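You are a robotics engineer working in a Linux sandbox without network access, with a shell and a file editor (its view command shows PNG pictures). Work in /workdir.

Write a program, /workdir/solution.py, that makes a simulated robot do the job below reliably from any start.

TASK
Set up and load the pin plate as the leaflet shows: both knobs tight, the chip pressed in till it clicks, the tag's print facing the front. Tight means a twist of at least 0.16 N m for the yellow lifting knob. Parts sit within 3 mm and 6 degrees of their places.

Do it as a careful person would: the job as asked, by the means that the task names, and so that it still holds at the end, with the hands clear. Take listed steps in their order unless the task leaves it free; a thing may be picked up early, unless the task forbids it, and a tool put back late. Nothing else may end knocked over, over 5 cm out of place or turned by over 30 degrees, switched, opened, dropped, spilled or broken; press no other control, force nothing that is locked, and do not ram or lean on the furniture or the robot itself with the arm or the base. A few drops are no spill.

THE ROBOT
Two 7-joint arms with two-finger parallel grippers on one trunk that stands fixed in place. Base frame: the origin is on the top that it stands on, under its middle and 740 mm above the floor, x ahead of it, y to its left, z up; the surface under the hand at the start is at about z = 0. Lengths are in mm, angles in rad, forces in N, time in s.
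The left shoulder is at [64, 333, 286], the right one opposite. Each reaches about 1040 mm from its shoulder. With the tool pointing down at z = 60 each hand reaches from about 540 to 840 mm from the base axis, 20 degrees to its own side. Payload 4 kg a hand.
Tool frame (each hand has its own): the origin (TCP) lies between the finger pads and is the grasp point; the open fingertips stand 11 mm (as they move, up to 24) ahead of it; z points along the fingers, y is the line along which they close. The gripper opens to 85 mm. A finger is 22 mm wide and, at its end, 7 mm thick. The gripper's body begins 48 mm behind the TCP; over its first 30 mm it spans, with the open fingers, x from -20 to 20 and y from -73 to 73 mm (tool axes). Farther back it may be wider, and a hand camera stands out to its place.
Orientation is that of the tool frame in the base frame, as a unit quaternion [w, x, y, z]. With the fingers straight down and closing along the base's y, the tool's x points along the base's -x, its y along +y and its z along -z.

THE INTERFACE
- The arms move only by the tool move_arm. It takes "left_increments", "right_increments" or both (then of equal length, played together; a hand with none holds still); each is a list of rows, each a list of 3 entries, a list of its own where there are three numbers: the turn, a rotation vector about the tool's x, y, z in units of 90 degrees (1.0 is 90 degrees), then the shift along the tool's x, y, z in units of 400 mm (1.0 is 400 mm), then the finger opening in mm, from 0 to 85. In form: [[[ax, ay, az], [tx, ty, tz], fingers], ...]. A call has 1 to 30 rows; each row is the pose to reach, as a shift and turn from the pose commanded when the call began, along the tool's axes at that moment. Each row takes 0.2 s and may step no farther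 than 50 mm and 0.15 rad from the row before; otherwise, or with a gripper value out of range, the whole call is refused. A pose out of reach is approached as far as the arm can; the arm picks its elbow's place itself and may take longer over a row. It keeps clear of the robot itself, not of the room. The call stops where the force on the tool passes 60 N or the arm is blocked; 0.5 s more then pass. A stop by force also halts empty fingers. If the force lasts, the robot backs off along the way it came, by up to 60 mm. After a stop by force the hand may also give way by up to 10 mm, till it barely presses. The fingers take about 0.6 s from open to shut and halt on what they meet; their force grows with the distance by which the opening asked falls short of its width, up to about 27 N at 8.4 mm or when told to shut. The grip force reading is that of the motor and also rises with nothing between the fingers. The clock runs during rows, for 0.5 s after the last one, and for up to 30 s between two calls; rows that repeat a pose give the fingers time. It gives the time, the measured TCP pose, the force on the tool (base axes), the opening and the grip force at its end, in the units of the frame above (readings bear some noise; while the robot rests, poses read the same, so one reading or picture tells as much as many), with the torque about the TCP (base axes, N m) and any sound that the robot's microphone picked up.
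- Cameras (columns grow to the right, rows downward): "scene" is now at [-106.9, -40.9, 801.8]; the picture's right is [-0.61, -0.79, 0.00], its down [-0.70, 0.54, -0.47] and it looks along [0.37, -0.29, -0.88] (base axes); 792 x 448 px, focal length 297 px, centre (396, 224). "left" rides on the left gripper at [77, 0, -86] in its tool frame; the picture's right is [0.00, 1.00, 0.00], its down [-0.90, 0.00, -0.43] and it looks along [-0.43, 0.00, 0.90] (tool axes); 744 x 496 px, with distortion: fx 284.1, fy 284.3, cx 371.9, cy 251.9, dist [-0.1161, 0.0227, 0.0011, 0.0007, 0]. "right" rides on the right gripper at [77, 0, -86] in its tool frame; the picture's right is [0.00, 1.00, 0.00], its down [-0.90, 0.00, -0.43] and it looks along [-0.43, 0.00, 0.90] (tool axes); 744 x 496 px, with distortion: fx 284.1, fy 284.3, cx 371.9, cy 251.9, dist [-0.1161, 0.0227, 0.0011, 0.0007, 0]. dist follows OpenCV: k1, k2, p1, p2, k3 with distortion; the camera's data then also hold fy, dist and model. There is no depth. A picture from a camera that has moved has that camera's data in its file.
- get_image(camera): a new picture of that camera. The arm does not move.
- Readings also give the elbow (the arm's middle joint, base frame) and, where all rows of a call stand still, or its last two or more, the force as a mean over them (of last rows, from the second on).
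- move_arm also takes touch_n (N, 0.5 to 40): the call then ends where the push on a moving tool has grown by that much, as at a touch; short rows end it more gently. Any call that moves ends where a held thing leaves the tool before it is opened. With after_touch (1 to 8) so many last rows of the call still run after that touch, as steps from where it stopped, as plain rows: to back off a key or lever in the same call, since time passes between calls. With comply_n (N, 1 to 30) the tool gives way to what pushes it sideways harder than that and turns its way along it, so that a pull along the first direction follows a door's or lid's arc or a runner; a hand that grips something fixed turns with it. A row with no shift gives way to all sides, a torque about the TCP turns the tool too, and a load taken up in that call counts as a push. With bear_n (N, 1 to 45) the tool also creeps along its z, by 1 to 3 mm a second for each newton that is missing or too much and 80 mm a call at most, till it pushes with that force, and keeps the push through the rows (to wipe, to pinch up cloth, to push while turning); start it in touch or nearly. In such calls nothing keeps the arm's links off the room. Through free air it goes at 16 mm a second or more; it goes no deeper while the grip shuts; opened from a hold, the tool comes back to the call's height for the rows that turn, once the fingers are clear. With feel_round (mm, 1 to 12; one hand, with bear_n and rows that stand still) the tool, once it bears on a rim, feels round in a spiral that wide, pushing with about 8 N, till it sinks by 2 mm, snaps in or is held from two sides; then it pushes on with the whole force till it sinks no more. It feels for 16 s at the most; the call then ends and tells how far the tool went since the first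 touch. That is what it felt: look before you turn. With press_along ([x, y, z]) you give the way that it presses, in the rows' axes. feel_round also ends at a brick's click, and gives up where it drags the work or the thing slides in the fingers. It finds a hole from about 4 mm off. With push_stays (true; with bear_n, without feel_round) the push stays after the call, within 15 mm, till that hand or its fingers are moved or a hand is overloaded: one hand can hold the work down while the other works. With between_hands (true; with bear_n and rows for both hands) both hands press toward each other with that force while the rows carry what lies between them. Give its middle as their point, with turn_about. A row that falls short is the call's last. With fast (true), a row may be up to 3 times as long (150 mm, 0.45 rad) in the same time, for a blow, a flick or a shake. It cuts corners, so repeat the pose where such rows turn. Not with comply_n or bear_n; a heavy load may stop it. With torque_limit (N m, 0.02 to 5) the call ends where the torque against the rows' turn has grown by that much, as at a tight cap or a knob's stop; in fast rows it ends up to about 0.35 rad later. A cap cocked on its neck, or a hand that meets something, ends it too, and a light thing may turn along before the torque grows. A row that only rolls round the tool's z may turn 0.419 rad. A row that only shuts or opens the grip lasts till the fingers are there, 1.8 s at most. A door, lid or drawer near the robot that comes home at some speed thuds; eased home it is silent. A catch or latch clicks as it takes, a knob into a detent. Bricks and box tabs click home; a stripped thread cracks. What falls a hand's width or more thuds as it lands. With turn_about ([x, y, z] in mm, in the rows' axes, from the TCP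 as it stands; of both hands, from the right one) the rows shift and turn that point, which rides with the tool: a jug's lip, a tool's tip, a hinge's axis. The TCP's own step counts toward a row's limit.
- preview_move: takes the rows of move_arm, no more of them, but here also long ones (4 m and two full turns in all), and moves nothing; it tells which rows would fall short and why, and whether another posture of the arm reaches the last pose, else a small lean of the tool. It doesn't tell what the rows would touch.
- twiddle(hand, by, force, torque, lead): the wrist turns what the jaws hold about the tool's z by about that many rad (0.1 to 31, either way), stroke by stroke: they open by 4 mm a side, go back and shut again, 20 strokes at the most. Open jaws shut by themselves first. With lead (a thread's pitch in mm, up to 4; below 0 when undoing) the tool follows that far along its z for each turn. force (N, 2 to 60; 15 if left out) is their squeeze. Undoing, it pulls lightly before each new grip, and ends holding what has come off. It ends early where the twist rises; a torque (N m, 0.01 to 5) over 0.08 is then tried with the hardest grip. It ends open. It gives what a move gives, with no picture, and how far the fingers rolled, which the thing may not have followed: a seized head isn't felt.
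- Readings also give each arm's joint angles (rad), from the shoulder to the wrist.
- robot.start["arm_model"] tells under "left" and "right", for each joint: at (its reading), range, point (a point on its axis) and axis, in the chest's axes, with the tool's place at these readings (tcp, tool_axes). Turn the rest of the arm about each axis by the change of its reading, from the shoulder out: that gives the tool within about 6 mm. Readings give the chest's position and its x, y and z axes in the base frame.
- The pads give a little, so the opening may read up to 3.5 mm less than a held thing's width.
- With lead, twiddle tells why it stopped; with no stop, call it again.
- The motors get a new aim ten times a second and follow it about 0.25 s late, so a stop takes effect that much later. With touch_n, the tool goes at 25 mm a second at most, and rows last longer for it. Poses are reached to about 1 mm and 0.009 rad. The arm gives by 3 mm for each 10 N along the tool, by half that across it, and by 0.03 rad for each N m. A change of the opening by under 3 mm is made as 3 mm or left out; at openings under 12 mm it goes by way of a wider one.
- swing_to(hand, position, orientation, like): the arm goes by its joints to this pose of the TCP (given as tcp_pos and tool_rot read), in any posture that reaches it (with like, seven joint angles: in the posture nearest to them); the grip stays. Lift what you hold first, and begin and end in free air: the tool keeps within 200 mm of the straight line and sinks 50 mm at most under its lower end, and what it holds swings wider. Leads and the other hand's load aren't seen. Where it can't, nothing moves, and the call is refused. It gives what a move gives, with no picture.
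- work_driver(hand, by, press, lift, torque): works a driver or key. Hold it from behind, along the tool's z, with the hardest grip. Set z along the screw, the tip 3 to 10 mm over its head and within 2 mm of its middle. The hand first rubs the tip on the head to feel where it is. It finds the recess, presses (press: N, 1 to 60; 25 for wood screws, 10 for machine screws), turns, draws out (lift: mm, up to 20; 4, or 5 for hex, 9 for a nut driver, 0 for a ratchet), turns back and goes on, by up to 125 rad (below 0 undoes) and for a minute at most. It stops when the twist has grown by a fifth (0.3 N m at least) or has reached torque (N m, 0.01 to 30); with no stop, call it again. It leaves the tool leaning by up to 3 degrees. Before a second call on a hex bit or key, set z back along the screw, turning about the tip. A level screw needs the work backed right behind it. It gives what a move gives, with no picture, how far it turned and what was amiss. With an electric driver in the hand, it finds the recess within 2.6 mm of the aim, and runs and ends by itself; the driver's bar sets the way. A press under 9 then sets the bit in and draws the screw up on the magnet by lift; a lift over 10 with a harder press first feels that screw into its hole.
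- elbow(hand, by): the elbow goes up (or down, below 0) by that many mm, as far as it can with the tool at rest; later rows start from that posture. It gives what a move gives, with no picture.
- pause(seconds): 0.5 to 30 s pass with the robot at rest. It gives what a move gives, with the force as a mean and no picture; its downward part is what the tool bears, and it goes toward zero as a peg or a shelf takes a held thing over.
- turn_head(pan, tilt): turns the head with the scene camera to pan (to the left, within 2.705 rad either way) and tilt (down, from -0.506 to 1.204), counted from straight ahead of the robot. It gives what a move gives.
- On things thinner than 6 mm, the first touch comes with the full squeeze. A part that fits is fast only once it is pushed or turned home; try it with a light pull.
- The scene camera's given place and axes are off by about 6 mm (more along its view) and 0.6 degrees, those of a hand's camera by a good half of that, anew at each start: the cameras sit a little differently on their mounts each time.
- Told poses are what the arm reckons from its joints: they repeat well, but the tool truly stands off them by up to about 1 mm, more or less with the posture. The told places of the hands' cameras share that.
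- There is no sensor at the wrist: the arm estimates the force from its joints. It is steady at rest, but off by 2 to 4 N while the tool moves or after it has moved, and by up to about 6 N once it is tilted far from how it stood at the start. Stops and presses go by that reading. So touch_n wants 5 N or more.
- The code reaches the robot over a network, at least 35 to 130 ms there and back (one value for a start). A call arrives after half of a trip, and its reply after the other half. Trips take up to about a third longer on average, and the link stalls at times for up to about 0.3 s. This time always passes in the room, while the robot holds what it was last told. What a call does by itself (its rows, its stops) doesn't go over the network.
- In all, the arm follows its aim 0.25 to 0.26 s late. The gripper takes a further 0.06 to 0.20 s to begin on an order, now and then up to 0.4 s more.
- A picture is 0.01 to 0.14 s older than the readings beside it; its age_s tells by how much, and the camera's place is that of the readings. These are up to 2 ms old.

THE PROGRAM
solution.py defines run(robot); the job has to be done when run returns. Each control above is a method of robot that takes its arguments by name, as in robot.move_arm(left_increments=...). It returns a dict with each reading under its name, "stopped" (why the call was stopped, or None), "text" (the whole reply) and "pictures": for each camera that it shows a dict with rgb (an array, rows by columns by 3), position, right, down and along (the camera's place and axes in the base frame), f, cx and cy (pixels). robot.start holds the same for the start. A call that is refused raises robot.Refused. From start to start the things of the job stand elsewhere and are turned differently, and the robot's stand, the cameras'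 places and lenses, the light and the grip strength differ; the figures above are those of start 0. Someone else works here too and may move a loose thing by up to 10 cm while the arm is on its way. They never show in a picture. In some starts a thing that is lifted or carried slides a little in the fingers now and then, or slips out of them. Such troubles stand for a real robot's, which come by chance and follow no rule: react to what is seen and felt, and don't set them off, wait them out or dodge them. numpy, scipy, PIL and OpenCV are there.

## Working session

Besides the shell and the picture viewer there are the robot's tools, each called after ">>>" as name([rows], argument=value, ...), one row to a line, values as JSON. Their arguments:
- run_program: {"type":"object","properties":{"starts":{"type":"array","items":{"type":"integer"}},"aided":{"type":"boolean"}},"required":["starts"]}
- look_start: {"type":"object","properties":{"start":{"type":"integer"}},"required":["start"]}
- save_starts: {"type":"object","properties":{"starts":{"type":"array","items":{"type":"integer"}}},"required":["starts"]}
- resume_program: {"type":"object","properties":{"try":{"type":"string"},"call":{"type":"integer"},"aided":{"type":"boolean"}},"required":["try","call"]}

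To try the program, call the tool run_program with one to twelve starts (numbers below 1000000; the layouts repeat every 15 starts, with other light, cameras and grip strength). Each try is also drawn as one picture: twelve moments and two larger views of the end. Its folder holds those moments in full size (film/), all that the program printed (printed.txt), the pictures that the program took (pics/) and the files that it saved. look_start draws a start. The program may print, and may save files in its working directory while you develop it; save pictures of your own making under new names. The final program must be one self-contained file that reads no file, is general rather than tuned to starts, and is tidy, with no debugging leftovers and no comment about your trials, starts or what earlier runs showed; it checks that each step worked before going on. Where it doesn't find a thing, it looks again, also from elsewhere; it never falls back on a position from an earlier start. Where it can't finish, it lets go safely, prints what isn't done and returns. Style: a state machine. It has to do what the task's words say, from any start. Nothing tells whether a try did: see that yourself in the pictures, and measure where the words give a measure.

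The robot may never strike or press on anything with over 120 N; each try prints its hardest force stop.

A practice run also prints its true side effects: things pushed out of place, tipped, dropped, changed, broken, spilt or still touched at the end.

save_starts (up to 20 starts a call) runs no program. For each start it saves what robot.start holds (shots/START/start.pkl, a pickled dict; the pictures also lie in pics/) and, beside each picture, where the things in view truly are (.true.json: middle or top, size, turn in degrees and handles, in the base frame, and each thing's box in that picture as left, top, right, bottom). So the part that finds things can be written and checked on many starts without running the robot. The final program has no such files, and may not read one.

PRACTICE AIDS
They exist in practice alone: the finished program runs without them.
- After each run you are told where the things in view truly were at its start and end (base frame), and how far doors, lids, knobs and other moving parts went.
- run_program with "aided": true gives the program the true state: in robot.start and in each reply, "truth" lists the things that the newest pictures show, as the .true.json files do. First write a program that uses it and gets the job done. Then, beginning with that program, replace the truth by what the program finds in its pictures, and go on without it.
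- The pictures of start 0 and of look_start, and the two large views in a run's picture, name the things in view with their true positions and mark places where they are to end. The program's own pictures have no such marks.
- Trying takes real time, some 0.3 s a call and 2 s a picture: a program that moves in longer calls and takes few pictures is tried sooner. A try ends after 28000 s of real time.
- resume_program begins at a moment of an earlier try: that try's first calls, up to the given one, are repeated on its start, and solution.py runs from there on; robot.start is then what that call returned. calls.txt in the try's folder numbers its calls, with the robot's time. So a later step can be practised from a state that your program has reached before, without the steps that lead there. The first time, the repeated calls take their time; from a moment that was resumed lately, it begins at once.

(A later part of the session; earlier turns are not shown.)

```bash
cd /workdir; ls; wc -l src/*.py; ls dev; cat dev/build.sh; ls runs | tail -20
```

```text
dev
pics
runs
shots
solution.py
solution_src.py
src
start0
   74 src/00_head.py
  204 src/05_job.py
  150 src/10_arm.py
  124 src/20_plan.py
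   55 src/25_grasp.py
  157 src/30_hand.py
   88 src/40_view.py
  101 src/42_plate.py
  244 src/44_parts.py
   65 src/46_bench.py
  343 src/50_cell.py
  402 src/60_job.py
 2007 total
ba.pkl
base.py
build.sh
cal.pkl
cam.py
e1.py
e2.py
e3.py
e4.py
e5.py
ev.sh
fake.py
inj.py
kin0.py
lg.sh
lib.py
mont.py
rlib.py
sh.py
slib.py
t1.py
t10.py
t11.py
t12.py
t13.py
t2.py
t20.py
t21.py
t22.py
t23.py
t24.py
t25.py
t26.py
t27.py
t28.py
t29.py
t3.py
t30.py
t31.py
t32.py
t33.py
t34.py
t35.py
t4.py
t40.py
t41.py
t42.py
t43.py
t44.py
t5.py
t6.py
t7.py
t8.py
t9.py
trace.py
truth.pkl
v1.py
v2.py
v3.py
v4.py
x1.py
x2.py
x3.py
x4.py
x5.py
x6.py
xlib.py
y1.py
#!/bin/sh
# usage: dev/build.sh [extra files...]  -> solution.py
cd /workdir && cat src/*.py "$@" > solution.py && python3 -m py_compile solution.py && rm -rf __pycache__ && wc -l solution.py
020_start48
020_start49
020_start50
020_start51
020_start52
020_start54
020_start55
020_start57
020_start58
021_start47
022_start60
022_start61
022_start62
022_start63
022_start64
022_start68
023_start65
023_start66
023_start67
023_start69
```

```bash
cd /workdir; cat src/00_head.py src/05_job.py src/10_arm.py src/20_plan.py
```

```text
"""Sets up and loads the pin plate as the leaflet shows.

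Order of work: twelve pins; tag, chip and both knobs; four billets.
Units are mm, rad, N and s, in the base frame unless a name says otherwise.
"""
import copy
import itertools
from contextlib import contextmanager
from dataclasses import dataclass, field
from functools import cached_property

import cv2
import numpy as np
from scipy.ndimage import gaussian_filter, label, map_coordinates, maximum_filter
from scipy.optimize import least_squares
from scipy.spatial.transform import Rotation

SIDES = ("right", "left")
UP = np.array([0.0, 0.0, 1.0])


class Setback(Exception):
    """A step did not work out; the state machine looks again and retries."""


# ---------------------------------------------------------------- geometry

def vec(*values):
    return np.array(values, float)


def norm(v):
    return np.linalg.norm(v, axis=-1)


def unit(v):
    return v / np.maximum(norm(v), 1e-9)[..., None]


def wrap(angle):
    return (angle + np.pi) % (2 * np.pi) - np.pi


def turn(rotvec):
    return Rotation.from_rotvec(rotvec).as_matrix()


def turn_of(matrix):
    return Rotation.from_matrix(matrix).as_rotvec()


def about(axis, angle):
    """Rotation matrices about the y (1) or z (2) axis, for an array of angles."""
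    angle = np.asarray(angle, float)
    i, j = (axis + 1) % 3, (axis + 2) % 3
    m = np.zeros(angle.shape + (3, 3))
    m[..., axis, axis] = 1
    m[..., i, i] = m[..., j, j] = np.cos(angle)
    m[..., j, i] = np.sin(angle)
    m[..., i, j] = -np.sin(angle)
    return m


def level(angle):
    """The level unit vector with this compass angle."""
    return np.stack([np.cos(angle), np.sin(angle), np.zeros_like(angle)], -1)


def tool_axes(heading, lean):
    """A tool with level jaws. Its camera stands out toward `heading`, and its
    fingers point that way by `lean` from straight down."""
    return about(2, heading) @ about(1, -np.asarray(lean)) @ np.diag([1.0, -1.0, -1.0])


# ------------------------------------------------- the job, from the leaflet

@dataclass(frozen=True)
class Kind:
    """A kind of part. Its profile lists (height, radius) from foot to head; the tag's radius
    is half its thickness. The fingers take it between the two heights of `body`."""
    name: str
    profile: tuple
    body: tuple

    @property
    def radius(self):
        return max(radius for _, radius in self.profile)

    @property
    def length(self):
        return self.profile[-1][0]


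PIN = Kind("pin", ((0, 4.0), (12, 4.0), (12, 6.0), (36, 6.0), (42, 3.0)), (12, 36))
TAG = Kind("tag", ((0, 1.5), (48, 1.5)), (0, 48))
CHIP = Kind("chip", ((0, 12.0), (20, 12.0)), (0, 20))
KNOB = Kind("knob", ((0, 8.0), (8, 8.0), (8, 14.6), (30, 14.6)), (8, 30))
BRASS = Kind("brass billet", ((0, 16.0), (60, 16.0)), (0, 60))
ALUMINIUM = Kind("aluminium billet", ((0, 22.0), (60, 22.0)), (0, 60))
BILLETS = (BRASS, ALUMINIUM)
KINDS = (*BILLETS, KNOB, CHIP, TAG, PIN)

PIN_SHANK = 12.0
TAG_WIDTH = 50.0

WORK_AREA = vec(-150, -960), vec(430, 200)

# The plate's frame has its origin under the plate's middle and x toward the word FRONT.
PLATE_HALF, PLATE_TOP = vec(95, 160), 20.0
RACK_HALF, RACK_TOP = vec(75, 34), 16.0
RACKS = (vec(30, -260), vec(30, 260))
RACK_HOLES = [rack + vec(x, y) for rack in RACKS for x in (-16, 20, 56) for y in (-18, 18)]
RACK_SLOT, RACK_SLOT_FLOOR = vec(-30, -260), 3.0
HOLE_RADIUS = 4.2
STUDS, STUD_TOP = (vec(0, -130), vec(0, 130)), 28.0
POCKET, POCKET_FLOOR = vec(66, 128), 12.5
SLOT, SLOT_FLOOR = vec(-68, -122), 7.0
NESTS = ((vec(-46, 52), BRASS), (vec(-46, -52), ALUMINIUM), (vec(46, 52), ALUMINIUM), (vec(46, -52), BRASS))


def nest_holes(middle, billet):
    """The three holes whose pins hold this kind of billet."""
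    first = np.pi if billet is BRASS else 0.0
    reach = billet.radius + PIN.radius + 0.7
    return [middle + reach * level(first + k * 2 * np.pi / 3)[:2] for k in range(3)]


PLATE_HOLES = np.array([(*hole, PLATE_TOP) for middle, _ in NESTS for kind in BILLETS for hole in nest_holes(middle, kind)])


@dataclass
class Plate:
    """Where the plate is, with the racks that are bolted down beside it."""
    origin: np.ndarray
    yaw: float

    def at(self, local, z):
        local = np.asarray(local, float)
        flat = local @ about(2, self.yaw)[:2, :2].T
        return self.origin + np.concatenate([flat, np.broadcast_to(z, local.shape[:-1])[..., None]], -1)

    def local(self, point):
        return (np.asarray(point)[..., :2] - self.origin[:2]) @ about(2, self.yaw)[:2, :2]

    def floor(self, point):
        """The height of whatever fixed surface is under a point."""
        local = self.local(point)
        z = np.where((np.abs(local) < PLATE_HALF).all(-1), PLATE_TOP, 0.0)
        for rack in RACKS:
            z = np.where((np.abs(local - rack) < RACK_HALF).all(-1), RACK_TOP, z)
        return z + self.origin[2]


@dataclass(eq=False)
class Part:
    """A part: the middle of its foot, and its axes. Its z runs from foot to head; a tag's x is out of its print."""
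    kind: Kind
    foot: np.ndarray
    frame: np.ndarray = field(default_factory=lambda: np.eye(3))

    @property
    def axis(self):
        return self.frame[:, 2]

    @property
    def middle(self):
        return self.foot + self.axis * self.kind.length / 2

    @property
    def head(self):
        return self.foot + self.axis * self.kind.length

    @property
    def upright(self):
        return self.axis[2] > 0.9

    @property
    def on_end(self):
        return abs(self.axis[2]) > 0.9

    @property
    def lying(self):
        return abs(self.frame[2, 0]) > 0.7 if self.kind is TAG else not self.on_end

    @property
    def tilt(self):
        """How far it is from standing or lying squarely."""
        return np.arccos(min(np.abs(self.frame[2]).max(), 1))

    @property
    def leaning(self):
        return self.tilt > 0.06

    @property
    def span(self):
        """The heights of its lowest and its highest point."""
        x, y, z = np.abs(self.frame[2])
        across = x * TAG.radius + y * TAG_WIDTH / 2 if self.kind is TAG else np.hypot(x, y) * self.kind.radius
        return self.middle[2] + vec(-1, 1) * (across + z * self.kind.length / 2)

    def put(self, place):
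        self.foot, self.frame = place.foot, place.frame

    def moved(self, shift, spin=np.zeros(3)):
        """The part shifted, and turned about its middle."""
        return centred(self.kind, self.middle + shift, turn(spin) @ self.frame)

    def contains(self, points, margin=0.0):
        x, y, z = np.moveaxis((points - self.foot) @ self.frame, -1, 0)
        radius = np.interp(z, *zip(*self.kind.profile)) + margin
        within = (np.abs(x) < radius) & (np.abs(y) < TAG_WIDTH / 2 + margin) if self.kind is TAG else np.hypot(x, y) < radius
        return within & (z > -margin) & (z < self.kind.length + margin)

    def balls(self):
        """Balls (x, y, z, radius) that cover it."""
        kind = self.kind
        across, radius = ((-20, -10, 0, 10, 20), 7.0) if kind is TAG else ((0,), 1.15 * kind.radius)
        heights = np.linspace(0.55 * radius, kind.length - 0.55 * radius, int(kind.length / radius) + 1)
        return np.array([(*(self.foot + self.frame @ vec(0, y, z)), radius) for y in across for z in heights])

    def block(self, obstacles):
        kind = self.kind
        if kind is TAG:
            obstacles.box(self.middle, (2, TAG_WIDTH / 2, kind.length / 2), self.frame)
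        elif self.on_end and not self.leaning:
            obstacles.post(self.middle, kind.radius, self.middle[2] + kind.length / 2)
        else:
            obstacles.box(self.middle, (kind.radius, kind.radius, kind.length / 2), self.frame)


def centred(kind, middle, frame):
    return Part(kind, middle - frame[:, 2] * kind.length / 2, frame)


@dataclass(eq=False)
class Goal:
    """A place for a part. The fingertips stay above `ground` there. A part that has yet to be
    pressed or screwed home stands `proud` of its place. Step 0 is only a halt on the way."""
    step: int
    place: Part
    ground: float
    proud: float = 0.0
    part: Part = None
    done: bool = False

    @property
    def entry(self):
        return self.place.moved(self.proud * UP)

    @property
    def depth(self):
        return self.ground - self.place.span[0]

    @property
    def screwed(self):
        return self.place.kind is KNOB and self.step > 0


def standing(kind, plate, local, z):
    return Part(kind, plate.at(local, z), about(2, plate.yaw))


def leaflet_goals(plate):
    top, pin_foot = plate.origin[2] + PLATE_TOP, PLATE_TOP - PIN_SHANK
    goals = [Goal(1, standing(PIN, plate, hole, pin_foot), top) for nest in NESTS for hole in nest_holes(*nest)]
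    goals += [Goal(2, standing(TAG, plate, SLOT, SLOT_FLOOR), top)]
    goals += [Goal(2, standing(CHIP, plate, POCKET, POCKET_FLOOR), top, 6.0)]
    goals += [Goal(2, standing(KNOB, plate, stud, PLATE_TOP), top + 8, STUD_TOP - PLATE_TOP) for stud in STUDS]
    goals += [Goal(3, standing(kind, plate, middle, PLATE_TOP), top - PIN_SHANK + PIN.length) for middle, kind in NESTS]
    return goals


def rack_places(plate):
    top = plate.origin[2] + RACK_TOP
    places = [Goal(0, standing(PIN, plate, hole, RACK_TOP - PIN_SHANK), top) for hole in RACK_HOLES]
    return places + [Goal(0, standing(TAG, plate, RACK_SLOT, RACK_SLOT_FLOOR), top)]


# -------------------------------------------------------------- kinematics

class Arm:
    """Forward and inverse kinematics of one arm, for arrays of postures."""

    AXES = (2, 1, 2, 1, 2, 1, 2)
    FLANGE = np.diag([-1.0, -1.0, 1.0])

    def __init__(self, start, side):
        model = start["arm_model"][side]
        points = np.array(model["point"] + [model["tcp"]], float)
        axes = unit(np.array(model["axis"], float))
        for i, angle in enumerate(model["at"]):
            back = turn(-axes[i] * angle)
            points[i + 1:] = (points[i + 1:] - points[i]) @ back.T + points[i]
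            axes[i + 1:] = axes[i + 1:] @ back.T
        points += start["chest position"]
        self.sign = np.round(axes[:, 1] + axes[:, 2])
        self.limits = np.array(model["range"], float)
        self.root = points[0]
        self.links = np.diff(points, axis=0)
        self.shoulder = vec(*points[0, :2], points[1, 2])
        self.upper, self.fore, self.hand = np.diff(points[[1, 3, 5, 7], 2])

    def forward(self, q):
        """The seven joints' places and the TCP (..., 8, 3), and the tool's axes."""
        angles = np.asarray(q) * self.sign
        frame = np.eye(3)
        points = [np.broadcast_to(self.root, angles.shape[:-1] + (3,))]
        for i, axis in enumerate(self.AXES):
            frame = frame @ about(axis, angles[..., i])
            points.append(points[-1] + frame @ self.links[i])
        return np.stack(points, -2), frame @ self.FLANGE

    @staticmethod
    def _zyz(m, flip):
        return (np.arctan2(flip * m[..., 1, 2], flip * m[..., 0, 2]),
                flip * np.arccos(np.clip(m[..., 2, 2], -1, 1)),
                np.arctan2(flip * m[..., 2, 1], -flip * m[..., 2, 0]))

    def inverse(self, pos, axes, style):
        """Postures for tool poses, and whether each reaches its pose. A style
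        is (swivel of the elbow, sign of joint 2, sign of joint 6)."""
        swivel, shoulder_flip, wrist_flip = np.moveaxis(np.asarray(style), -1, 0)
        wrist = pos - self.hand * axes[..., 2]
        aim = wrist
        for _ in range(3):
            ahead, span = unit(aim - self.shoulder), norm(aim - self.shoulder)
            cosine = (span ** 2 - self.upper ** 2 - self.fore ** 2) / (2 * self.upper * self.fore)
            bend = np.arccos(np.clip(cosine, -1, 1))
            rise = np.arctan2(self.fore * np.sin(bend), self.upper + self.fore * np.cos(bend))
            across = unit(np.cross(UP, ahead))
            over = np.cross(ahead, across)
            c, s = np.cos(swivel)[..., None], np.sin(swivel)[..., None]
            y = c * across - s * over
            z = np.cos(rise)[..., None] * ahead + np.sin(rise)[..., None] * (c * over + s * across)
            upper = np.stack([np.cross(y, z), y, z], -1)
            rest = np.swapaxes(upper @ about(1, bend), -1, -2) @ axes @ self.FLANGE
            q = np.stack(self._zyz(upper, shoulder_flip) + (bend,) + self._zyz(rest, wrist_flip), -1)
            q = q * self.sign
            miss = pos - self.forward(q)[0][..., 7, :]
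            aim = aim + miss
        return q, norm(miss) < 2.0

    def rolled(self, q, angle):
        """Postures with the tool rolled about its own z."""
        return q + np.eye(7)[6] * self.sign[6] * angle

    def slack(self, q):
        """How far each joint is from its nearer end."""
        return np.minimum(q - self.limits[:, 0], self.limits[:, 1] - q)

    def balls(self, q):
        """Balls that cover the moving links: (..., n, 3) middles, and their radii."""
        p = self.forward(q)[0]
        spans = ((1, 3, (0.3, 0.45, 0.6, 0.75, 0.9, 1.0), 56), (3, 5, (0.2, 0.4, 0.6, 0.8, 1.0), 50),
                 (5, 6, (0.25, 0.5, 0.75), 42))
        middles = [p[..., a, :] * (1 - t) + p[..., b, :] * t for a, b, ts, _ in spans for t in ts]
        return np.stack(middles, -2), np.array([r for _, _, ts, r in spans for _ in ts], float)


def fingertip(opening):
    """How far the fingertips stand ahead of the TCP at an opening."""
    link = 57.0
    return 24.0 - link + np.sqrt(link ** 2 - max(opening / 2 - 6.0, 0.0) ** 2)


def hand_balls(opening):
    """Balls (x, y, z, radius) that cover the gripper and its cameras, in the tool frame."""
    tip, half = fingertip(opening), opening / 2
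    knee = vec(53 + 0.12 * opening, -68 - 0.28 * opening)
    balls = []
    for s in (-1, 1):
        balls += [(x, s * (half + 3.5), tip - back, 3.9) for x in (-7.7, 7.7) for back in (3.3, 12, 21, 30)]
        balls += [(0, s * (half + 8), tip - back, 6.5) for back in (12, 23, 34)]
        for x in (-9, 9):
            balls += [(x, s * (half + out), tip - 46, 10) for out in (8, 22)]
            for t in (0.5, 1.0):
                y, z = vec(half + 24, tip - 50) * (1 - t) + knee * t
                balls.append((x, s * y, z, 12))
        balls += [(0, s * 12, -68, 20), (0, s * 22, -92, 23), (83, s * 8, -103, 22), (62, s * 26, -160, 25)]
    balls += [(0, 0, z, 39) for z in (-132, -165)] + [(55, 0, -120, 14)]
    return np.array(balls, float)


def carry(balls, pos, axes):
    """The middles of tool-frame balls at tool poses: (..., n, 3)."""
    return pos[..., None, :] + balls[:, :3] @ np.swapaxes(axes, -1, -2)


class Obstacles:
    """Upright cylinders, boxes and capsules that the arm has to stay out of."""

    def __init__(self):
        self.posts, self.boxes, self.capsules = [], [], []

    def post(self, place, radius, top):
        self.posts.append((place[0], place[1], radius, top))

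    def box(self, middle, half, axes):
        self.boxes.append((np.asarray(middle, float), np.asarray(half, float), axes))

    def capsule(self, a, b, radius):
        self.capsules.append((np.asarray(a, float), np.asarray(b, float), radius))

    def gap(self, middles, radii):
        """The least distance from each set of balls (..., n, 3) to anything."""
        gap = np.full(middles.shape[:-1], 1e3)
        if self.posts:
            posts = np.array(self.posts)
            low = middles[..., 2] - radii < posts[:, 3].max() + 30
            p = middles[low][:, None, :]
            out = np.hypot(p[..., 0] - posts[:, 0], p[..., 1] - posts[:, 1]) - posts[:, 2]
            over = p[..., 2] - posts[:, 3]
            d = np.hypot(np.maximum(out, 0), np.maximum(over, 0)) + np.minimum(np.maximum(out, over), 0)
            gap[low] = np.minimum(gap[low], d.min(-1))
        for middle, half, axes in self.boxes:
            out = np.abs((middles - middle) @ axes) - half
            gap = np.minimum(gap, norm(np.maximum(out, 0)) + np.minimum(out.max(-1), 0))
        for a, b, radius in self.capsules:
            gap = np.minimum(gap, segment_gap(middles, a, b) - radius)
        return (gap - radii).min(-1)


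def segment_gap(points, a, b):
    """Distance from points to the segment a-b."""
    t = np.clip(((points - a) * (b - a)).sum(-1) / np.maximum(((b - a) ** 2).sum(-1), 1e-9), 0, 1)
    return norm(points - a - t[..., None] * (b - a))


# ---------------------------------------------------------------- planning

# The robot keeps its hands this far from each arm's column, and reckons with a bulge at the back of the wrist.
COLUMN_RADIUS = 61.0
LINK_RADIUS = 60.0
WRIST_BULGE = np.array([(-47.0, 0, -145, 20)])
# Close to the right arm's base there is work that needs the elbow fully bent.
LEAST_SLACK = vec(0.04, 0.04, 0.04, 0.0, 0.04, 0.04, 0.04)
# A load is carried low and over the bench: the TCP stays between these corners.
CARRY_SPACE = vec(-110, -860, 0), vec(385, 170, 210)
STYLES = np.array([(swivel, s2, s6) for swivel in np.radians([-50, -32, -16, 0, 16, 32, 50])
                   for s2 in (1, -1) for s6 in (1, -1)])


class Planner:
    """Chooses postures and clear joint paths for one arm, in a given state of the room."""

    def __init__(self, arm, columns, fixtures, things, travel_height):
        self.arm, self.columns, self.fixtures, self.things, self.travel_height = arm, columns, fixtures, things, travel_height
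        self.random = np.random.default_rng(0)

    def hand_gap(self, pos, axes, balls):
        balls = np.r_[balls, WRIST_BULGE]
        middles = carry(balls, pos, axes)
        return np.minimum(self.things.gap(middles, balls[:, 3]), self.columns.gap(middles, balls[:, 3]))

    def fits(self, pos, axes, balls):
        """Whether the hand touches nothing at these poses."""
        return (self.hand_gap(pos, axes, balls) > 0.5) & (self.fixtures.gap(carry(balls, pos, axes), balls[:, 3]) > 0.3)

    def solid(self, points):
        return np.min([each.gap(points[..., None, :], 0.0) for each in (self.columns, self.fixtures, self.things)], 0) < 0

    def link_gap(self, q):
        middles, radii = self.arm.balls(q)
        joints, axes = self.arm.forward(q)
        gap = np.minimum(self.things.gap(middles, radii), self.fixtures.gap(middles, radii))
        gap = np.minimum(gap, self.columns.gap(middles[..., 7:, :], radii[7:]))
        rough = np.array([(0, 0, -20, 45), (0, 45, -75, 30), (0, -45, -75, 30), (83, 0, -103, 26), (62, 0, -160, 45)])
        own = segment_gap(carry(rough, joints[..., 7, :], axes), joints[..., 1:2, :], joints[..., 3:4, :])
        return np.minimum(gap, (own - rough[:, 3] - LINK_RADIUS).min(-1))

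    def postures(self, pos, axes, balls, rise=0.0, roll=0.0):
        """Ways to hold the tool at any of the poses given, to `roll` it there, and to lift it straight
        up by `rise`. Gives each way's cost, the index of its pose, and its posture at the top."""
        heights = np.linspace(0, rise, 3 if rise else 1)
        gaps = [self.hand_gap(pos + h * UP, axes, balls) for h in np.linspace(0, rise, 6 if rise else 1)]
        gaps += [self.hand_gap(pos, axes @ about(2, angle), balls) - 5 for angle in np.linspace(0, roll, 13 if roll else 0)]
        gap = np.min(gaps, 0)
        free = (gap > 0.5) & self.fits(pos, axes, balls)
        pose, style = (grid.ravel() for grid in np.meshgrid(np.flatnonzero(free), np.arange(len(STYLES))))
        cost = 0.12 * np.maximum(12 - gap[pose], 0) + 0.5 * np.abs(STYLES[style, 0]) + 0.2 * (STYLES[style, 2] < 0)
        q = below = np.zeros((0, 7))
        for h in heights:
            if not len(pose):
                return cost, pose, q[:0]
            q, good = self.arm.inverse(pos[pose] + h * UP, axes[pose], STYLES[style])
            slack = np.minimum(self.arm.slack(q), self.arm.slack(self.arm.rolled(q, roll)))
            good &= (slack > LEAST_SLACK).all(-1) & (q[:, 3] > 0.25) & (np.abs(q[:, 2]) < 1.9) & (np.abs(q[:, 5]) > 0.12)
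            if h:
                good &= np.abs(q - below).max(-1) < 0.7
            pose, style, cost, q, slack = pose[good], style[good], cost[good], q[good], slack[good]
            links = self.link_gap(q)
            strain = (np.interp(slack, (0, 0.05, 0.3), (4, 0.75, 0)).sum(-1) + 3 * np.maximum(0.45 - np.abs(q[:, 5]), 0)
                      + 2 * np.maximum(0.7 - q[:, 3], 0) + 0.03 * np.maximum(30 - links, 0))
            good = links > 3
            pose, style, cost, q = pose[good], style[good], (cost + strain / len(heights))[good], q[good]
            below = q
        return cost, pose, q

    def _room(self, q, balls, loaded):
        joints, axes = self.arm.forward(q)
        pos = joints[..., 7, :]
        height = (carry(balls, pos, axes)[..., 2] - balls[:, 3]).min(-1)
        inside = np.minimum(pos - CARRY_SPACE[0], CARRY_SPACE[1] - pos).min(-1) + (0 if loaded else 1e3)
        return np.stack([self.hand_gap(pos, axes, balls), self.link_gap(q), height - self.travel_height + 12, inside + 12], -1)

    def path(self, start, goal, balls, loaded):
        """Postures to pass through, so that each straight joint move between them is clear, or None.
        Branches of clear moves grow from both ends till two of them meet."""
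        ends = self._room(np.array([start, goal]), balls, loaded)

        def clear(a, b):
            q = np.linspace(a, b, int(np.abs(b - a).max() / 0.06) + 3)
            need = np.full((len(q), 4), 12.0)
            for end, room in zip((start, goal), ends):
                need = np.minimum(need, room - 2 + 25 * np.abs(q - end).max(-1)[:, None])
            return (self._room(q, balls, loaded) >= need).all()

        if clear(start, goal):
            return [goal]
        low, high = self.arm.limits[:, 0] + 0.1, self.arm.limits[:, 1] - 0.1
        trees, ways = ([[start]], [[goal]]), []
        for attempt in range(3000):
            own, other = trees[attempt % 2], trees[1 - attempt % 2]
            stray = self.random.normal(0, min(0.15 + attempt / 200, 0.9), 7) * vec(1, 0.7, 0.7, 0.9, 0.8, 0.8, 0.6)
            aim = np.clip(start + self.random.uniform(-0.1, 1.1) * (goal - start) + stray, low, high)
            branch = min(own, key=lambda branch: norm(branch[-1] - aim))
            via = branch[-1] + (aim - branch[-1]) * self.random.uniform(0.3, 1)
            if self._room(via[None], balls, loaded).min() < 16 or not clear(branch[-1], via):
                continue
            own.append(branch + [via])
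            facing = min(other, key=lambda branch: norm(branch[-1] - via))
            if clear(via, facing[-1]):
                way = own[-1] + facing[::-1]
                ways.append(shortened(way if own is trees[0] else way[::-1], clear))
            if ways and len(ways) + attempt / 100 > 6:
                return min(ways, key=lambda way: (norm(np.diff(way, axis=0)) + 0.3).sum())[1:]
        return None


def shortened(way, clear):
    """A list of postures without those that a clear move can skip."""
    if len(way) < 3:
        return way
    farthest = next((i for i in range(len(way) - 1, 1, -1) if clear(way[0], way[i])), 1)
    return way[:1] + shortened(way[farthest:], clear)


def travel_cost(a, b):
    change = np.abs(a - b)
    return 0.35 * change.max(-1) + 0.08 * change.sum(-1)
```

```bash
cd /workdir; cat src/25_grasp.py src/30_hand.py src/40_view.py src/42_plate.py
```

```text
# ------------------------------------------------------------------ grasps

PAD_HALF_WIDTH, PAD_LENGTH = 11.0, 37.0
HEADINGS = np.radians(np.arange(0, 360, 15))


@dataclass
class Grasp:
    """A part as it sits in the jaws (in the tool frame), the width that they take
    it by, and how far that is from the firmest hold."""
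    part: Part
    width: float
    shy: float = 0.0

    def poses(self, part):
        """The tool poses, with level jaws and from above, that hold it where `part` is."""
        by_ends = abs(self.part.axis[1]) > 0.5
        spins = np.zeros(1) if part.kind is TAG else vec(0, np.pi) if by_ends or not part.on_end or part.leaning else HEADINGS
        axes = part.frame @ about(2, spins) @ self.part.frame.T
        axes = axes[(np.abs(axes[:, 2, 1]) < 0.3) & (axes[:, 2, 2] < -0.45)]
        return part.foot - axes @ self.part.foot, axes


def make_grasps(kind, frame, stands, cramped):
    """The firmest hold that has a part's axes at `frame` in the tool frame, some shallower ones and, if room is
    `cramped`, some off its middle. In each of the `stands` (part, ground) the fingertips stay above the ground."""
    width = vec(2 * kind.radius, TAG_WIDTH if kind is TAG else 2 * kind.radius, kind.length)[np.abs(frame[1]).argmax()]
    tip = fingertip(width)
    # A tag that lies flat offers only its thin edges, so the fingertips go right down for it.
    flat = kind is TAG and stands[0][0].lying

    def firmness(feet):
        line = feet[:, None, :] + np.arange(kind.body[0], kind.body[1] + 0.5)[:, None] * frame[:, 2]
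        inside = np.minimum(PAD_HALF_WIDTH - np.abs(line[..., 0]), PAD_LENGTH / 2 - np.abs(line[..., 2] - tip + PAD_LENGTH / 2))
        hold = np.clip(inside + 0.5 + 2.5 * flat, 0, 3.5).sum(-1) + 0.1 * np.maximum(inside, 0).sum(-1)
        return (hold + 0.01 * line[..., 2].mean(-1)) * (line[..., 2].min(-1) >= -25)

    attitudes = [Grasp(Part(kind, np.zeros(3), frame), width).poses(part)[1] for part, _ in stands]
    if not all(len(axes) for axes in attitudes):
        return []
    feet = np.stack(np.meshgrid(np.arange(-60, 60.5), -frame[1, 2] * kind.length / 2, np.arange(-40, 85.5)), -1).reshape(-1, 3)
    for (part, ground), axes in zip(stands, attitudes):
        corners = vec((-PAD_HALF_WIDTH, 0, tip), (PAD_HALF_WIDTH, 0, tip)) - feet[:, None, :]
        feet = feet[(corners @ axes[0, 2]).min(-1) + part.foot[2] >= ground + (2.9 if part.on_end else 0.1 if flat else 1.2)]
    if not len(feet):
        return []
    firmest = feet[firmness(feet).argmax()]
    grasps = []
    for aside, shy in itertools.product((0, -6, 6, -12, 12) if cramped else (0,), (0, 5, 10)):
        foot = feet[norm(feet - firmest - vec(aside, 0, shy)).argmin()]
        if firmness(foot[None])[0] >= 12 + 3 * shy and not any(norm(foot - other.part.foot) < 3 for other in grasps):
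            grasps.append(Grasp(Part(kind, foot, frame), width, norm(foot - firmest)))
    return grasps


# ------------------------------------------------------------------ motion

class Hand:
    """One arm of the robot, moved by absolute tool poses."""

    def __init__(self, robot, readings, side):
        self.robot, self.readings, self.side = robot, readings, side
        self.arm = Arm(robot.start, side)
        self.asked = min(self.opening, 85.0)
        self.aim = self.pos, self.axes
        self.heard = ""

    def _read(self, name):
        return self.readings[f"{self.side}_{name}"]

    @property
    def pos(self):
        return np.array(self._read("tcp_pos"), float)

    @property
    def axes(self):
        return Rotation.from_quat(np.roll(self._read("tool_rot"), -1)).as_matrix()

    @property
    def joints(self):
        return np.array(self._read("joint angles"), float)

    @property
    def force(self):
        return np.array(self._read("contact_force"), float)

    @property
    def opening(self):
        return float(self._read("opening"))

    @property
    def twist(self):
        """The torque against turning clockwise, seen from above."""
        return float(self._read("ft_torque")[2])

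    def call(self, control, **arguments):
        try:
            reply = getattr(self.robot, control)(**arguments)
        except self.robot.Refused as refusal:
            raise Setback(f"{control} was refused: {refusal}") from refusal
        self.readings.update(reply)
        self.heard += str(reply.get("heard", ""))
        return reply

    def rows(self, poses):
        pos, axes = self.aim
        return [[(turn_of(axes.T @ a) / (np.pi / 2)).tolist(), (axes.T @ (p - pos) / 400).tolist(), self.asked]
                for p, a in poses]

    def follow(self, poses, **options):
        """Passes through tool poses, one row each. Rows count from the pose last
        commanded, so `aim` has to keep step with that."""
        start = self.aim[0]
        reply = self.call("move_arm", **{f"{self.side}_increments": self.rows(poses)}, **options)
        self.aim = poses[-1]
        if "row's line" in (reply["stopped"] or ""):
            way = unit(poses[-1][0] - start)
            self.aim = start + way * (way @ (self.pos - start)), poses[-1][1]
        elif reply["stopped"] or "bear_n" in options or "out of reach" in reply["text"]:
            self.aim = self.pos, self.axes
        return reply

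    def line(self, pos=None, axes=None, step=30.0):
        """Poses on a straight way from the present aim; what is left out stays as it is."""
        start, frame = self.aim
        shift = np.zeros(3) if pos is None else pos - start
        spin = np.zeros(3) if axes is None else turn_of(axes @ frame.T)
        count = int(min(max(norm(shift) / step, norm(spin) / 0.12) + 1, 28))
        return [(start + share * shift, turn(share * spin) @ frame) for share in np.arange(1, count + 1) / count]

    def move(self, pos=None, axes=None, step=30.0):
        self._expect_no_stop(self.follow(self.line(pos, axes, step)))

    def touch(self, pos, axes=None, force=8.0):
        """Goes gently toward a pose. True if it met something on the way."""
        reply = self.follow(self.line(pos, axes, 4.0), touch_n=force)
        if "row's line" in (reply["stopped"] or ""):
            return True
        self._expect_no_stop(reply)
        return False

    def bear_down(self, force, rows, **options):
        """Presses straight down for some rows. Gives why the call stopped, if it did."""
        down = (self.aim[1].T @ -UP).tolist()
        return self.follow([self.aim] * rows, bear_n=force, press_along=down, **options)["stopped"]

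    def push(self, most):
        """Presses straight down by small steps, giving way to the side, till something
        snaps or the force passes `most`. Then it eases off where it stands."""
        for _ in range(20):
            if "snap" in self.heard or self.force[2] > most:
                break
            self.move(self.aim[0] + 0.25 * self.force * (1, 1, 0) - 2 * UP)
        self.move(self.pos)

    def follows(self, *shifts):
        """How far the last of these shifts truly moves the hand. It then goes back the way it came."""
        start = self.pos
        for shift in shifts:
            before = self.pos
            self.move(start + shift, step=2)
        moved = norm(self.pos - before)
        self.move(start + shifts[0], step=2)
        self.move(start, step=2)
        return moved

    def rolling(self, angle, sink=0.0):
        """Poses that roll an upright tool clockwise as seen from above, and lower it by `sink`."""
        pos, axes = self.aim
        shares = np.linspace(0, 1, int(abs(angle) / 0.4) + 2)[1:]
        return [(pos - share * sink * UP, axes @ about(2, share * angle)) for share in shares]

    def roll(self, angle, sink=0.0):
        self._expect_no_stop(self.follow(self.rolling(angle, sink)))

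    def can_roll(self, angle):
        reply = self.robot.preview_move(**{f"{self.side}_increments": self.rows(self.rolling(angle))})
        return "every row is in reach" in reply["text"]

    def grip(self, opening):
        self.asked = float(np.clip(opening, 0, 85))
        self.follow([self.aim] * 2)

    def _expect_no_stop(self, reply):
        if reply["stopped"] or "out of reach" in reply["text"]:
            raise Setback(f"the {self.side} arm fell short: {reply['stopped'] or 'out of reach'}")

    def swing(self, q, splits=3):
        """Goes straight to a posture; in two halves where the robot refuses the whole."""
        joints, axes = self.arm.forward(q)
        try:
            reply = self.call("swing_to", hand=self.side, position=joints[7].tolist(), like=q.tolist(),
                              orientation=np.roll(Rotation.from_matrix(axes).as_quat(), 1).tolist())
        except Setback:
            if not splits:
                raise
            self.swing((self.joints + q) / 2, splits - 1)
            self.swing(q, splits - 1)
            return
        self.aim = joints[7], axes
        if reply["stopped"] or norm(self.pos - joints[7]) > 3:
            self.aim = self.pos, self.axes
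        if reply["stopped"] or norm(self.pos - joints[7]) > 15:
            raise Setback(f"the {self.side} arm did not arrive: {reply['stopped']}")

    def capsules(self, q):
        """The arm in a posture, as an obstacle for the other one."""
        p, axes = self.arm.forward(q)
        camera = p[7] + axes @ vec(70, 0, -130)
        return [(p[1], p[3], 70), (p[3], p[5], LINK_RADIUS), (p[5], p[6], 65), (p[6], p[7], 90), (camera, camera, 65)]


# ------------------------------------------------------------------ vision

class View:
    """A picture with its camera. `told` is the camera's pose as the robot gives it."""

    def __init__(self, picture, hand, mount):
        self.side = hand.side
        self.rgb = np.asarray(picture["rgb"], np.float32)
        self.focal = vec(picture["f"], picture.get("fy", picture["f"]))
        self.centre = vec(picture["cx"], picture["cy"])
        self.dist = np.array(picture.get("dist", np.zeros(5)), float)
        axes = np.array([picture["right"], picture["down"], picture["along"]], float).T
        self.told = np.array(picture["position"], float), Rotation.from_matrix(axes).as_matrix()
        self.correct(mount)
        self.free = np.zeros(self.rgb.shape[:2], np.uint8)
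        self.free[2:-2, 2:-2] = 1
        self.holes = np.zeros((0, 3)), np.zeros((0, 2))
        balls = hand_balls(hand.opening)
        middles = carry(balls, hand.pos, hand.axes)
        for (u, v), radius, depth in zip(self.project(middles), balls[:, 3], (middles - self.origin) @ self.axes[:, 2]):
            if depth > 25 and abs(u) < 2000 and abs(v) < 2000:
                cv2.circle(self.free, (round(u), round(v)), round(self.focal[0] * (radius + 1) / depth), 0, -1)

    @cached_property
    def edges(self):
        """Each pixel's edge as a vector at twice the angle of its normal, of length 0 to 1."""
        tone = cv2.GaussianBlur(np.log(self.rgb + 25), (0, 0), 0.8)
        gx, gy = cv2.Sobel(tone, -1, 1, 0) / 8, cv2.Sobel(tone, -1, 0, 1) / 8
        steep = np.sqrt((gx ** 2 + gy ** 2).sum(-1)) + 1e-6
        doubled = np.dstack([(gx ** 2 - gy ** 2).sum(-1), 2 * (gx * gy).sum(-1)])
        return doubled * (self.free / (steep * (steep + 0.06)))[..., None]

    @cached_property
    def tints(self):
        """How much redder, bluer and lighter than the bench's wood each pixel is, as logarithms."""
        r, g, b = np.moveaxis(np.log(cv2.GaussianBlur(self.rgb, (0, 0), 0.8) + 5), -1, 0)
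        tints = np.dstack([r - g, b - g, g])
        values, shown = self.sample(grid(*WORK_AREA, 6.0, 0.0), tints)
        red, blue, light = np.moveaxis(values, -1, 0)
        wooden = shown & (red > 0.08) & (red - blue > 0.3) & (blue > -0.6) & (light > 4.2)
        return tints - (np.median(values[wooden], 0) if wooden.sum() > 50 else vec(0.2, -0.3, 5.0))

    def correct(self, error):
        """Places the camera by a shift and a turn in its own axes."""
        origin, axes = self.told
        self.origin, self.axes = origin + axes @ error[:3], axes @ turn(error[3:])

    def project(self, points):
        """Pixels of points; those behind the camera or far aside land outside the picture."""
        seen = (np.asarray(points) - self.origin) @ self.axes
        depth = np.maximum(seen[..., 2], 1e-3)
        x, y = np.clip(seen[..., 0] / depth, -9, 9), np.clip(seen[..., 1] / depth, -9, 9)
        k1, k2, p1, p2, k3 = self.dist
        r2 = x * x + y * y
        near = np.minimum(r2, 4.5)
        scale = 1 + near * (k1 + near * (k2 + near * k3))
        bent = np.stack([x * scale + 2 * p1 * x * y + p2 * (r2 + 2 * x * x),
                         y * scale + 2 * p2 * x * y + p1 * (r2 + 2 * y * y)], -1)
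        return bent * self.focal + self.centre

    def sample(self, points, image=None):
        """The picture's values at points (rows, columns, 3), and which of them it shows."""
        pixels = self.project(points).astype(np.float32)
        values = cv2.remap(self.rgb if image is None else image, pixels, None, cv2.INTER_LINEAR)
        return values, cv2.remap(self.free, pixels, None, cv2.INTER_NEAREST) > 0


def grid(low, high, step, z):
    """Points of a level grid; rows run along x and columns along y."""
    x, y = np.meshgrid(np.arange(low[0], high[0] + step / 2, step),
                       np.arange(low[1], high[1] + step / 2, step), indexing="ij")
    return np.stack([x, y, np.full_like(x, z, float)], -1)


def ring_kernel(inner, outer):
    size = int(np.ceil(outer)) + 1
    r = np.hypot(*np.mgrid[-size:size + 1, -size:size + 1])
    kernel = (np.clip(outer - r + 0.5, 0, 1) - np.clip(inner - r + 0.5, 0, 1) * (inner > 0)).astype(np.float32)
    return kernel / kernel.sum()


def peaks(score, least, apart):
    """Rows and columns of the local maxima over `least`, the best first."""
    top = cv2.dilate(score, np.ones((2 * apart + 1,) * 2, np.uint8))
    found = np.argwhere((score >= top) & (score > least))
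    return found[np.argsort(-score[tuple(found.T)])]


# ------------------------------------------- finding the plate by its holes

def hole_score(view, points, step):
    """How much each point of a level grid looks like the middle of a hole."""
    values, shown = view.sample(points)
    grey = values.mean(-1)
    inner = cv2.filter2D(grey, -1, ring_kernel((HOLE_RADIUS - 1.6) / step, HOLE_RADIUS / step))
    outer = cv2.filter2D(grey, -1, ring_kernel(HOLE_RADIUS / step, (HOLE_RADIUS + 1.6) / step))
    size = int(2 * (HOLE_RADIUS + 1.6) / step)
    return (outer - inner) / (outer + 10) * cv2.erode(shown.astype(np.uint8), np.ones((size, size), np.uint8))


def match_plate(view):
    """Searches a view for the plate's pattern of holes. Notes the holes that fit, and gives the plate or None."""
    points = grid(*WORK_AREA, 1.0, PLATE_TOP)
    found = points[tuple(peaks(hole_score(view, points, 1.0), 0.15, 5)[:70].T)]
    spots, model = found[:, :2] @ (1, 1j), PLATE_HOLES[:, :2] @ (1, 1j)
    first, second = np.array(list(itertools.permutations(range(len(model)), 2))).T
    spans = model[second] - model[first]
    most, plate = 11, None
    for a, b in itertools.combinations(spots[:30], 2):
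        alike = np.abs(np.abs(spans) - abs(b - a)) < 0.06 * abs(b - a)
        if abs(b - a) < 90 or not alike.any():
            continue
        spin = (b - a) / spans[alike]
        origin = a - spin * model[first[alike]]
        apart = np.abs((origin[:, None] + spin[:, None] * model)[..., None] - spots)
        fits = apart.min(-1) < 2.2
        best = fits.sum(-1).argmax()
        if fits[best].sum() > most:
            most = fits[best].sum()
            plate = Plate(vec(origin[best].real, origin[best].imag, 0), np.angle(spin[best]))
            view.holes = PLATE_HOLES[fits[best]], view.project(found[apart[best].argmin(-1)[fits[best]]])
    return plate


def spot_holes(view, plate, holes, search):
    """Those of the holes (x, y, z in the plate's frame) that the view shows, and their pixels."""
    step, margin = 0.4, 16
    half = search + margin * step
    patch = grid((-half, -half), (half, half), step, 0.0)
    seen, pixels = [], []
    for hole in holes:
        middle = plate.at(hole[:2], hole[2])
        sight = view.origin - middle
        if sight[2] < 0.5 * norm(sight):
            continue
        score = hole_score(view, middle + patch, step)[margin:-margin, margin:-margin]
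        i, j = np.unravel_index(score.argmax(), score.shape)
        if score[i, j] > 0.15 and 0 < i < len(score) - 1 and 0 < j < len(score) - 1:
            shift = vec(summit(score[i - 1:i + 2, j]), summit(score[i, j - 1:j + 2]), 0) * step
            seen.append(hole)
            pixels.append(view.project(middle + patch[i + margin, j + margin] + shift))
    return np.reshape(seen, (-1, 3)), np.reshape(pixels, (-1, 2))


def summit(three):
    """Where a parabola through three neighbouring values peaks."""
    return (three[0] - three[2]) / min(2 * (three[0] + three[2] - 2 * three[1]), -1e-9)


MOUNT_SPREAD = vec(3, 3, 5, 0.007, 0.007, 0.007)
POSTURE_SPREAD = vec(0.5, 0.5, 0.5, 0.001, 0.001, 0.001)
PIXEL_SPREAD = 0.2


def misfit(view, plate, error):
    view.correct(error)
    holes, pixels = view.holes
    return (view.project(plate.at(holes[:, :2], holes[:, 2])) - pixels).ravel() / PIXEL_SPREAD


def calibrate(views, plate, mounts):
    """Fits the plate and each hand camera's place on its mount to the holes spotted in the views."""
    views = [view for view in views if len(view.holes[0]) >= 4]

    def unpack(x):
        return Plate(x[:3], x[3]), dict(zip(SIDES, x[4:16].reshape(2, 6) * MOUNT_SPREAD)), x[16:].reshape(-1, 6)

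    def residuals(x):
        plate, mounts, postures = unpack(x)
        fits = [misfit(view, plate, mounts[view.side] + own * POSTURE_SPREAD) for view, own in zip(views, postures)]
        return np.concatenate([soften(np.concatenate(fits)), x[4:], [x[2] / 1.0]])

    guess = [plate.origin, [plate.yaw], *(mounts[side] / MOUNT_SPREAD for side in SIDES), np.zeros(6 * len(views))]
    return unpack(least_squares(residuals, np.concatenate(guess), x_scale="jac", max_nfev=40).x)[:2]


def soften(residuals):
    """Lets far-off residuals count for little in a least-squares fit."""
    return np.sign(residuals) * np.sqrt(4 * np.log1p(residuals ** 2 / 4))


def settle(view, plate, mount):
    """Places a view's camera by its mount and, where it shows enough holes, by those."""
    own = np.zeros(6)
    if len(view.holes[0]) >= 4:
        own = least_squares(lambda x: np.r_[soften(misfit(view, plate, mount + x * POSTURE_SPREAD)), x], own).x
    view.correct(mount + own * POSTURE_SPREAD)
```

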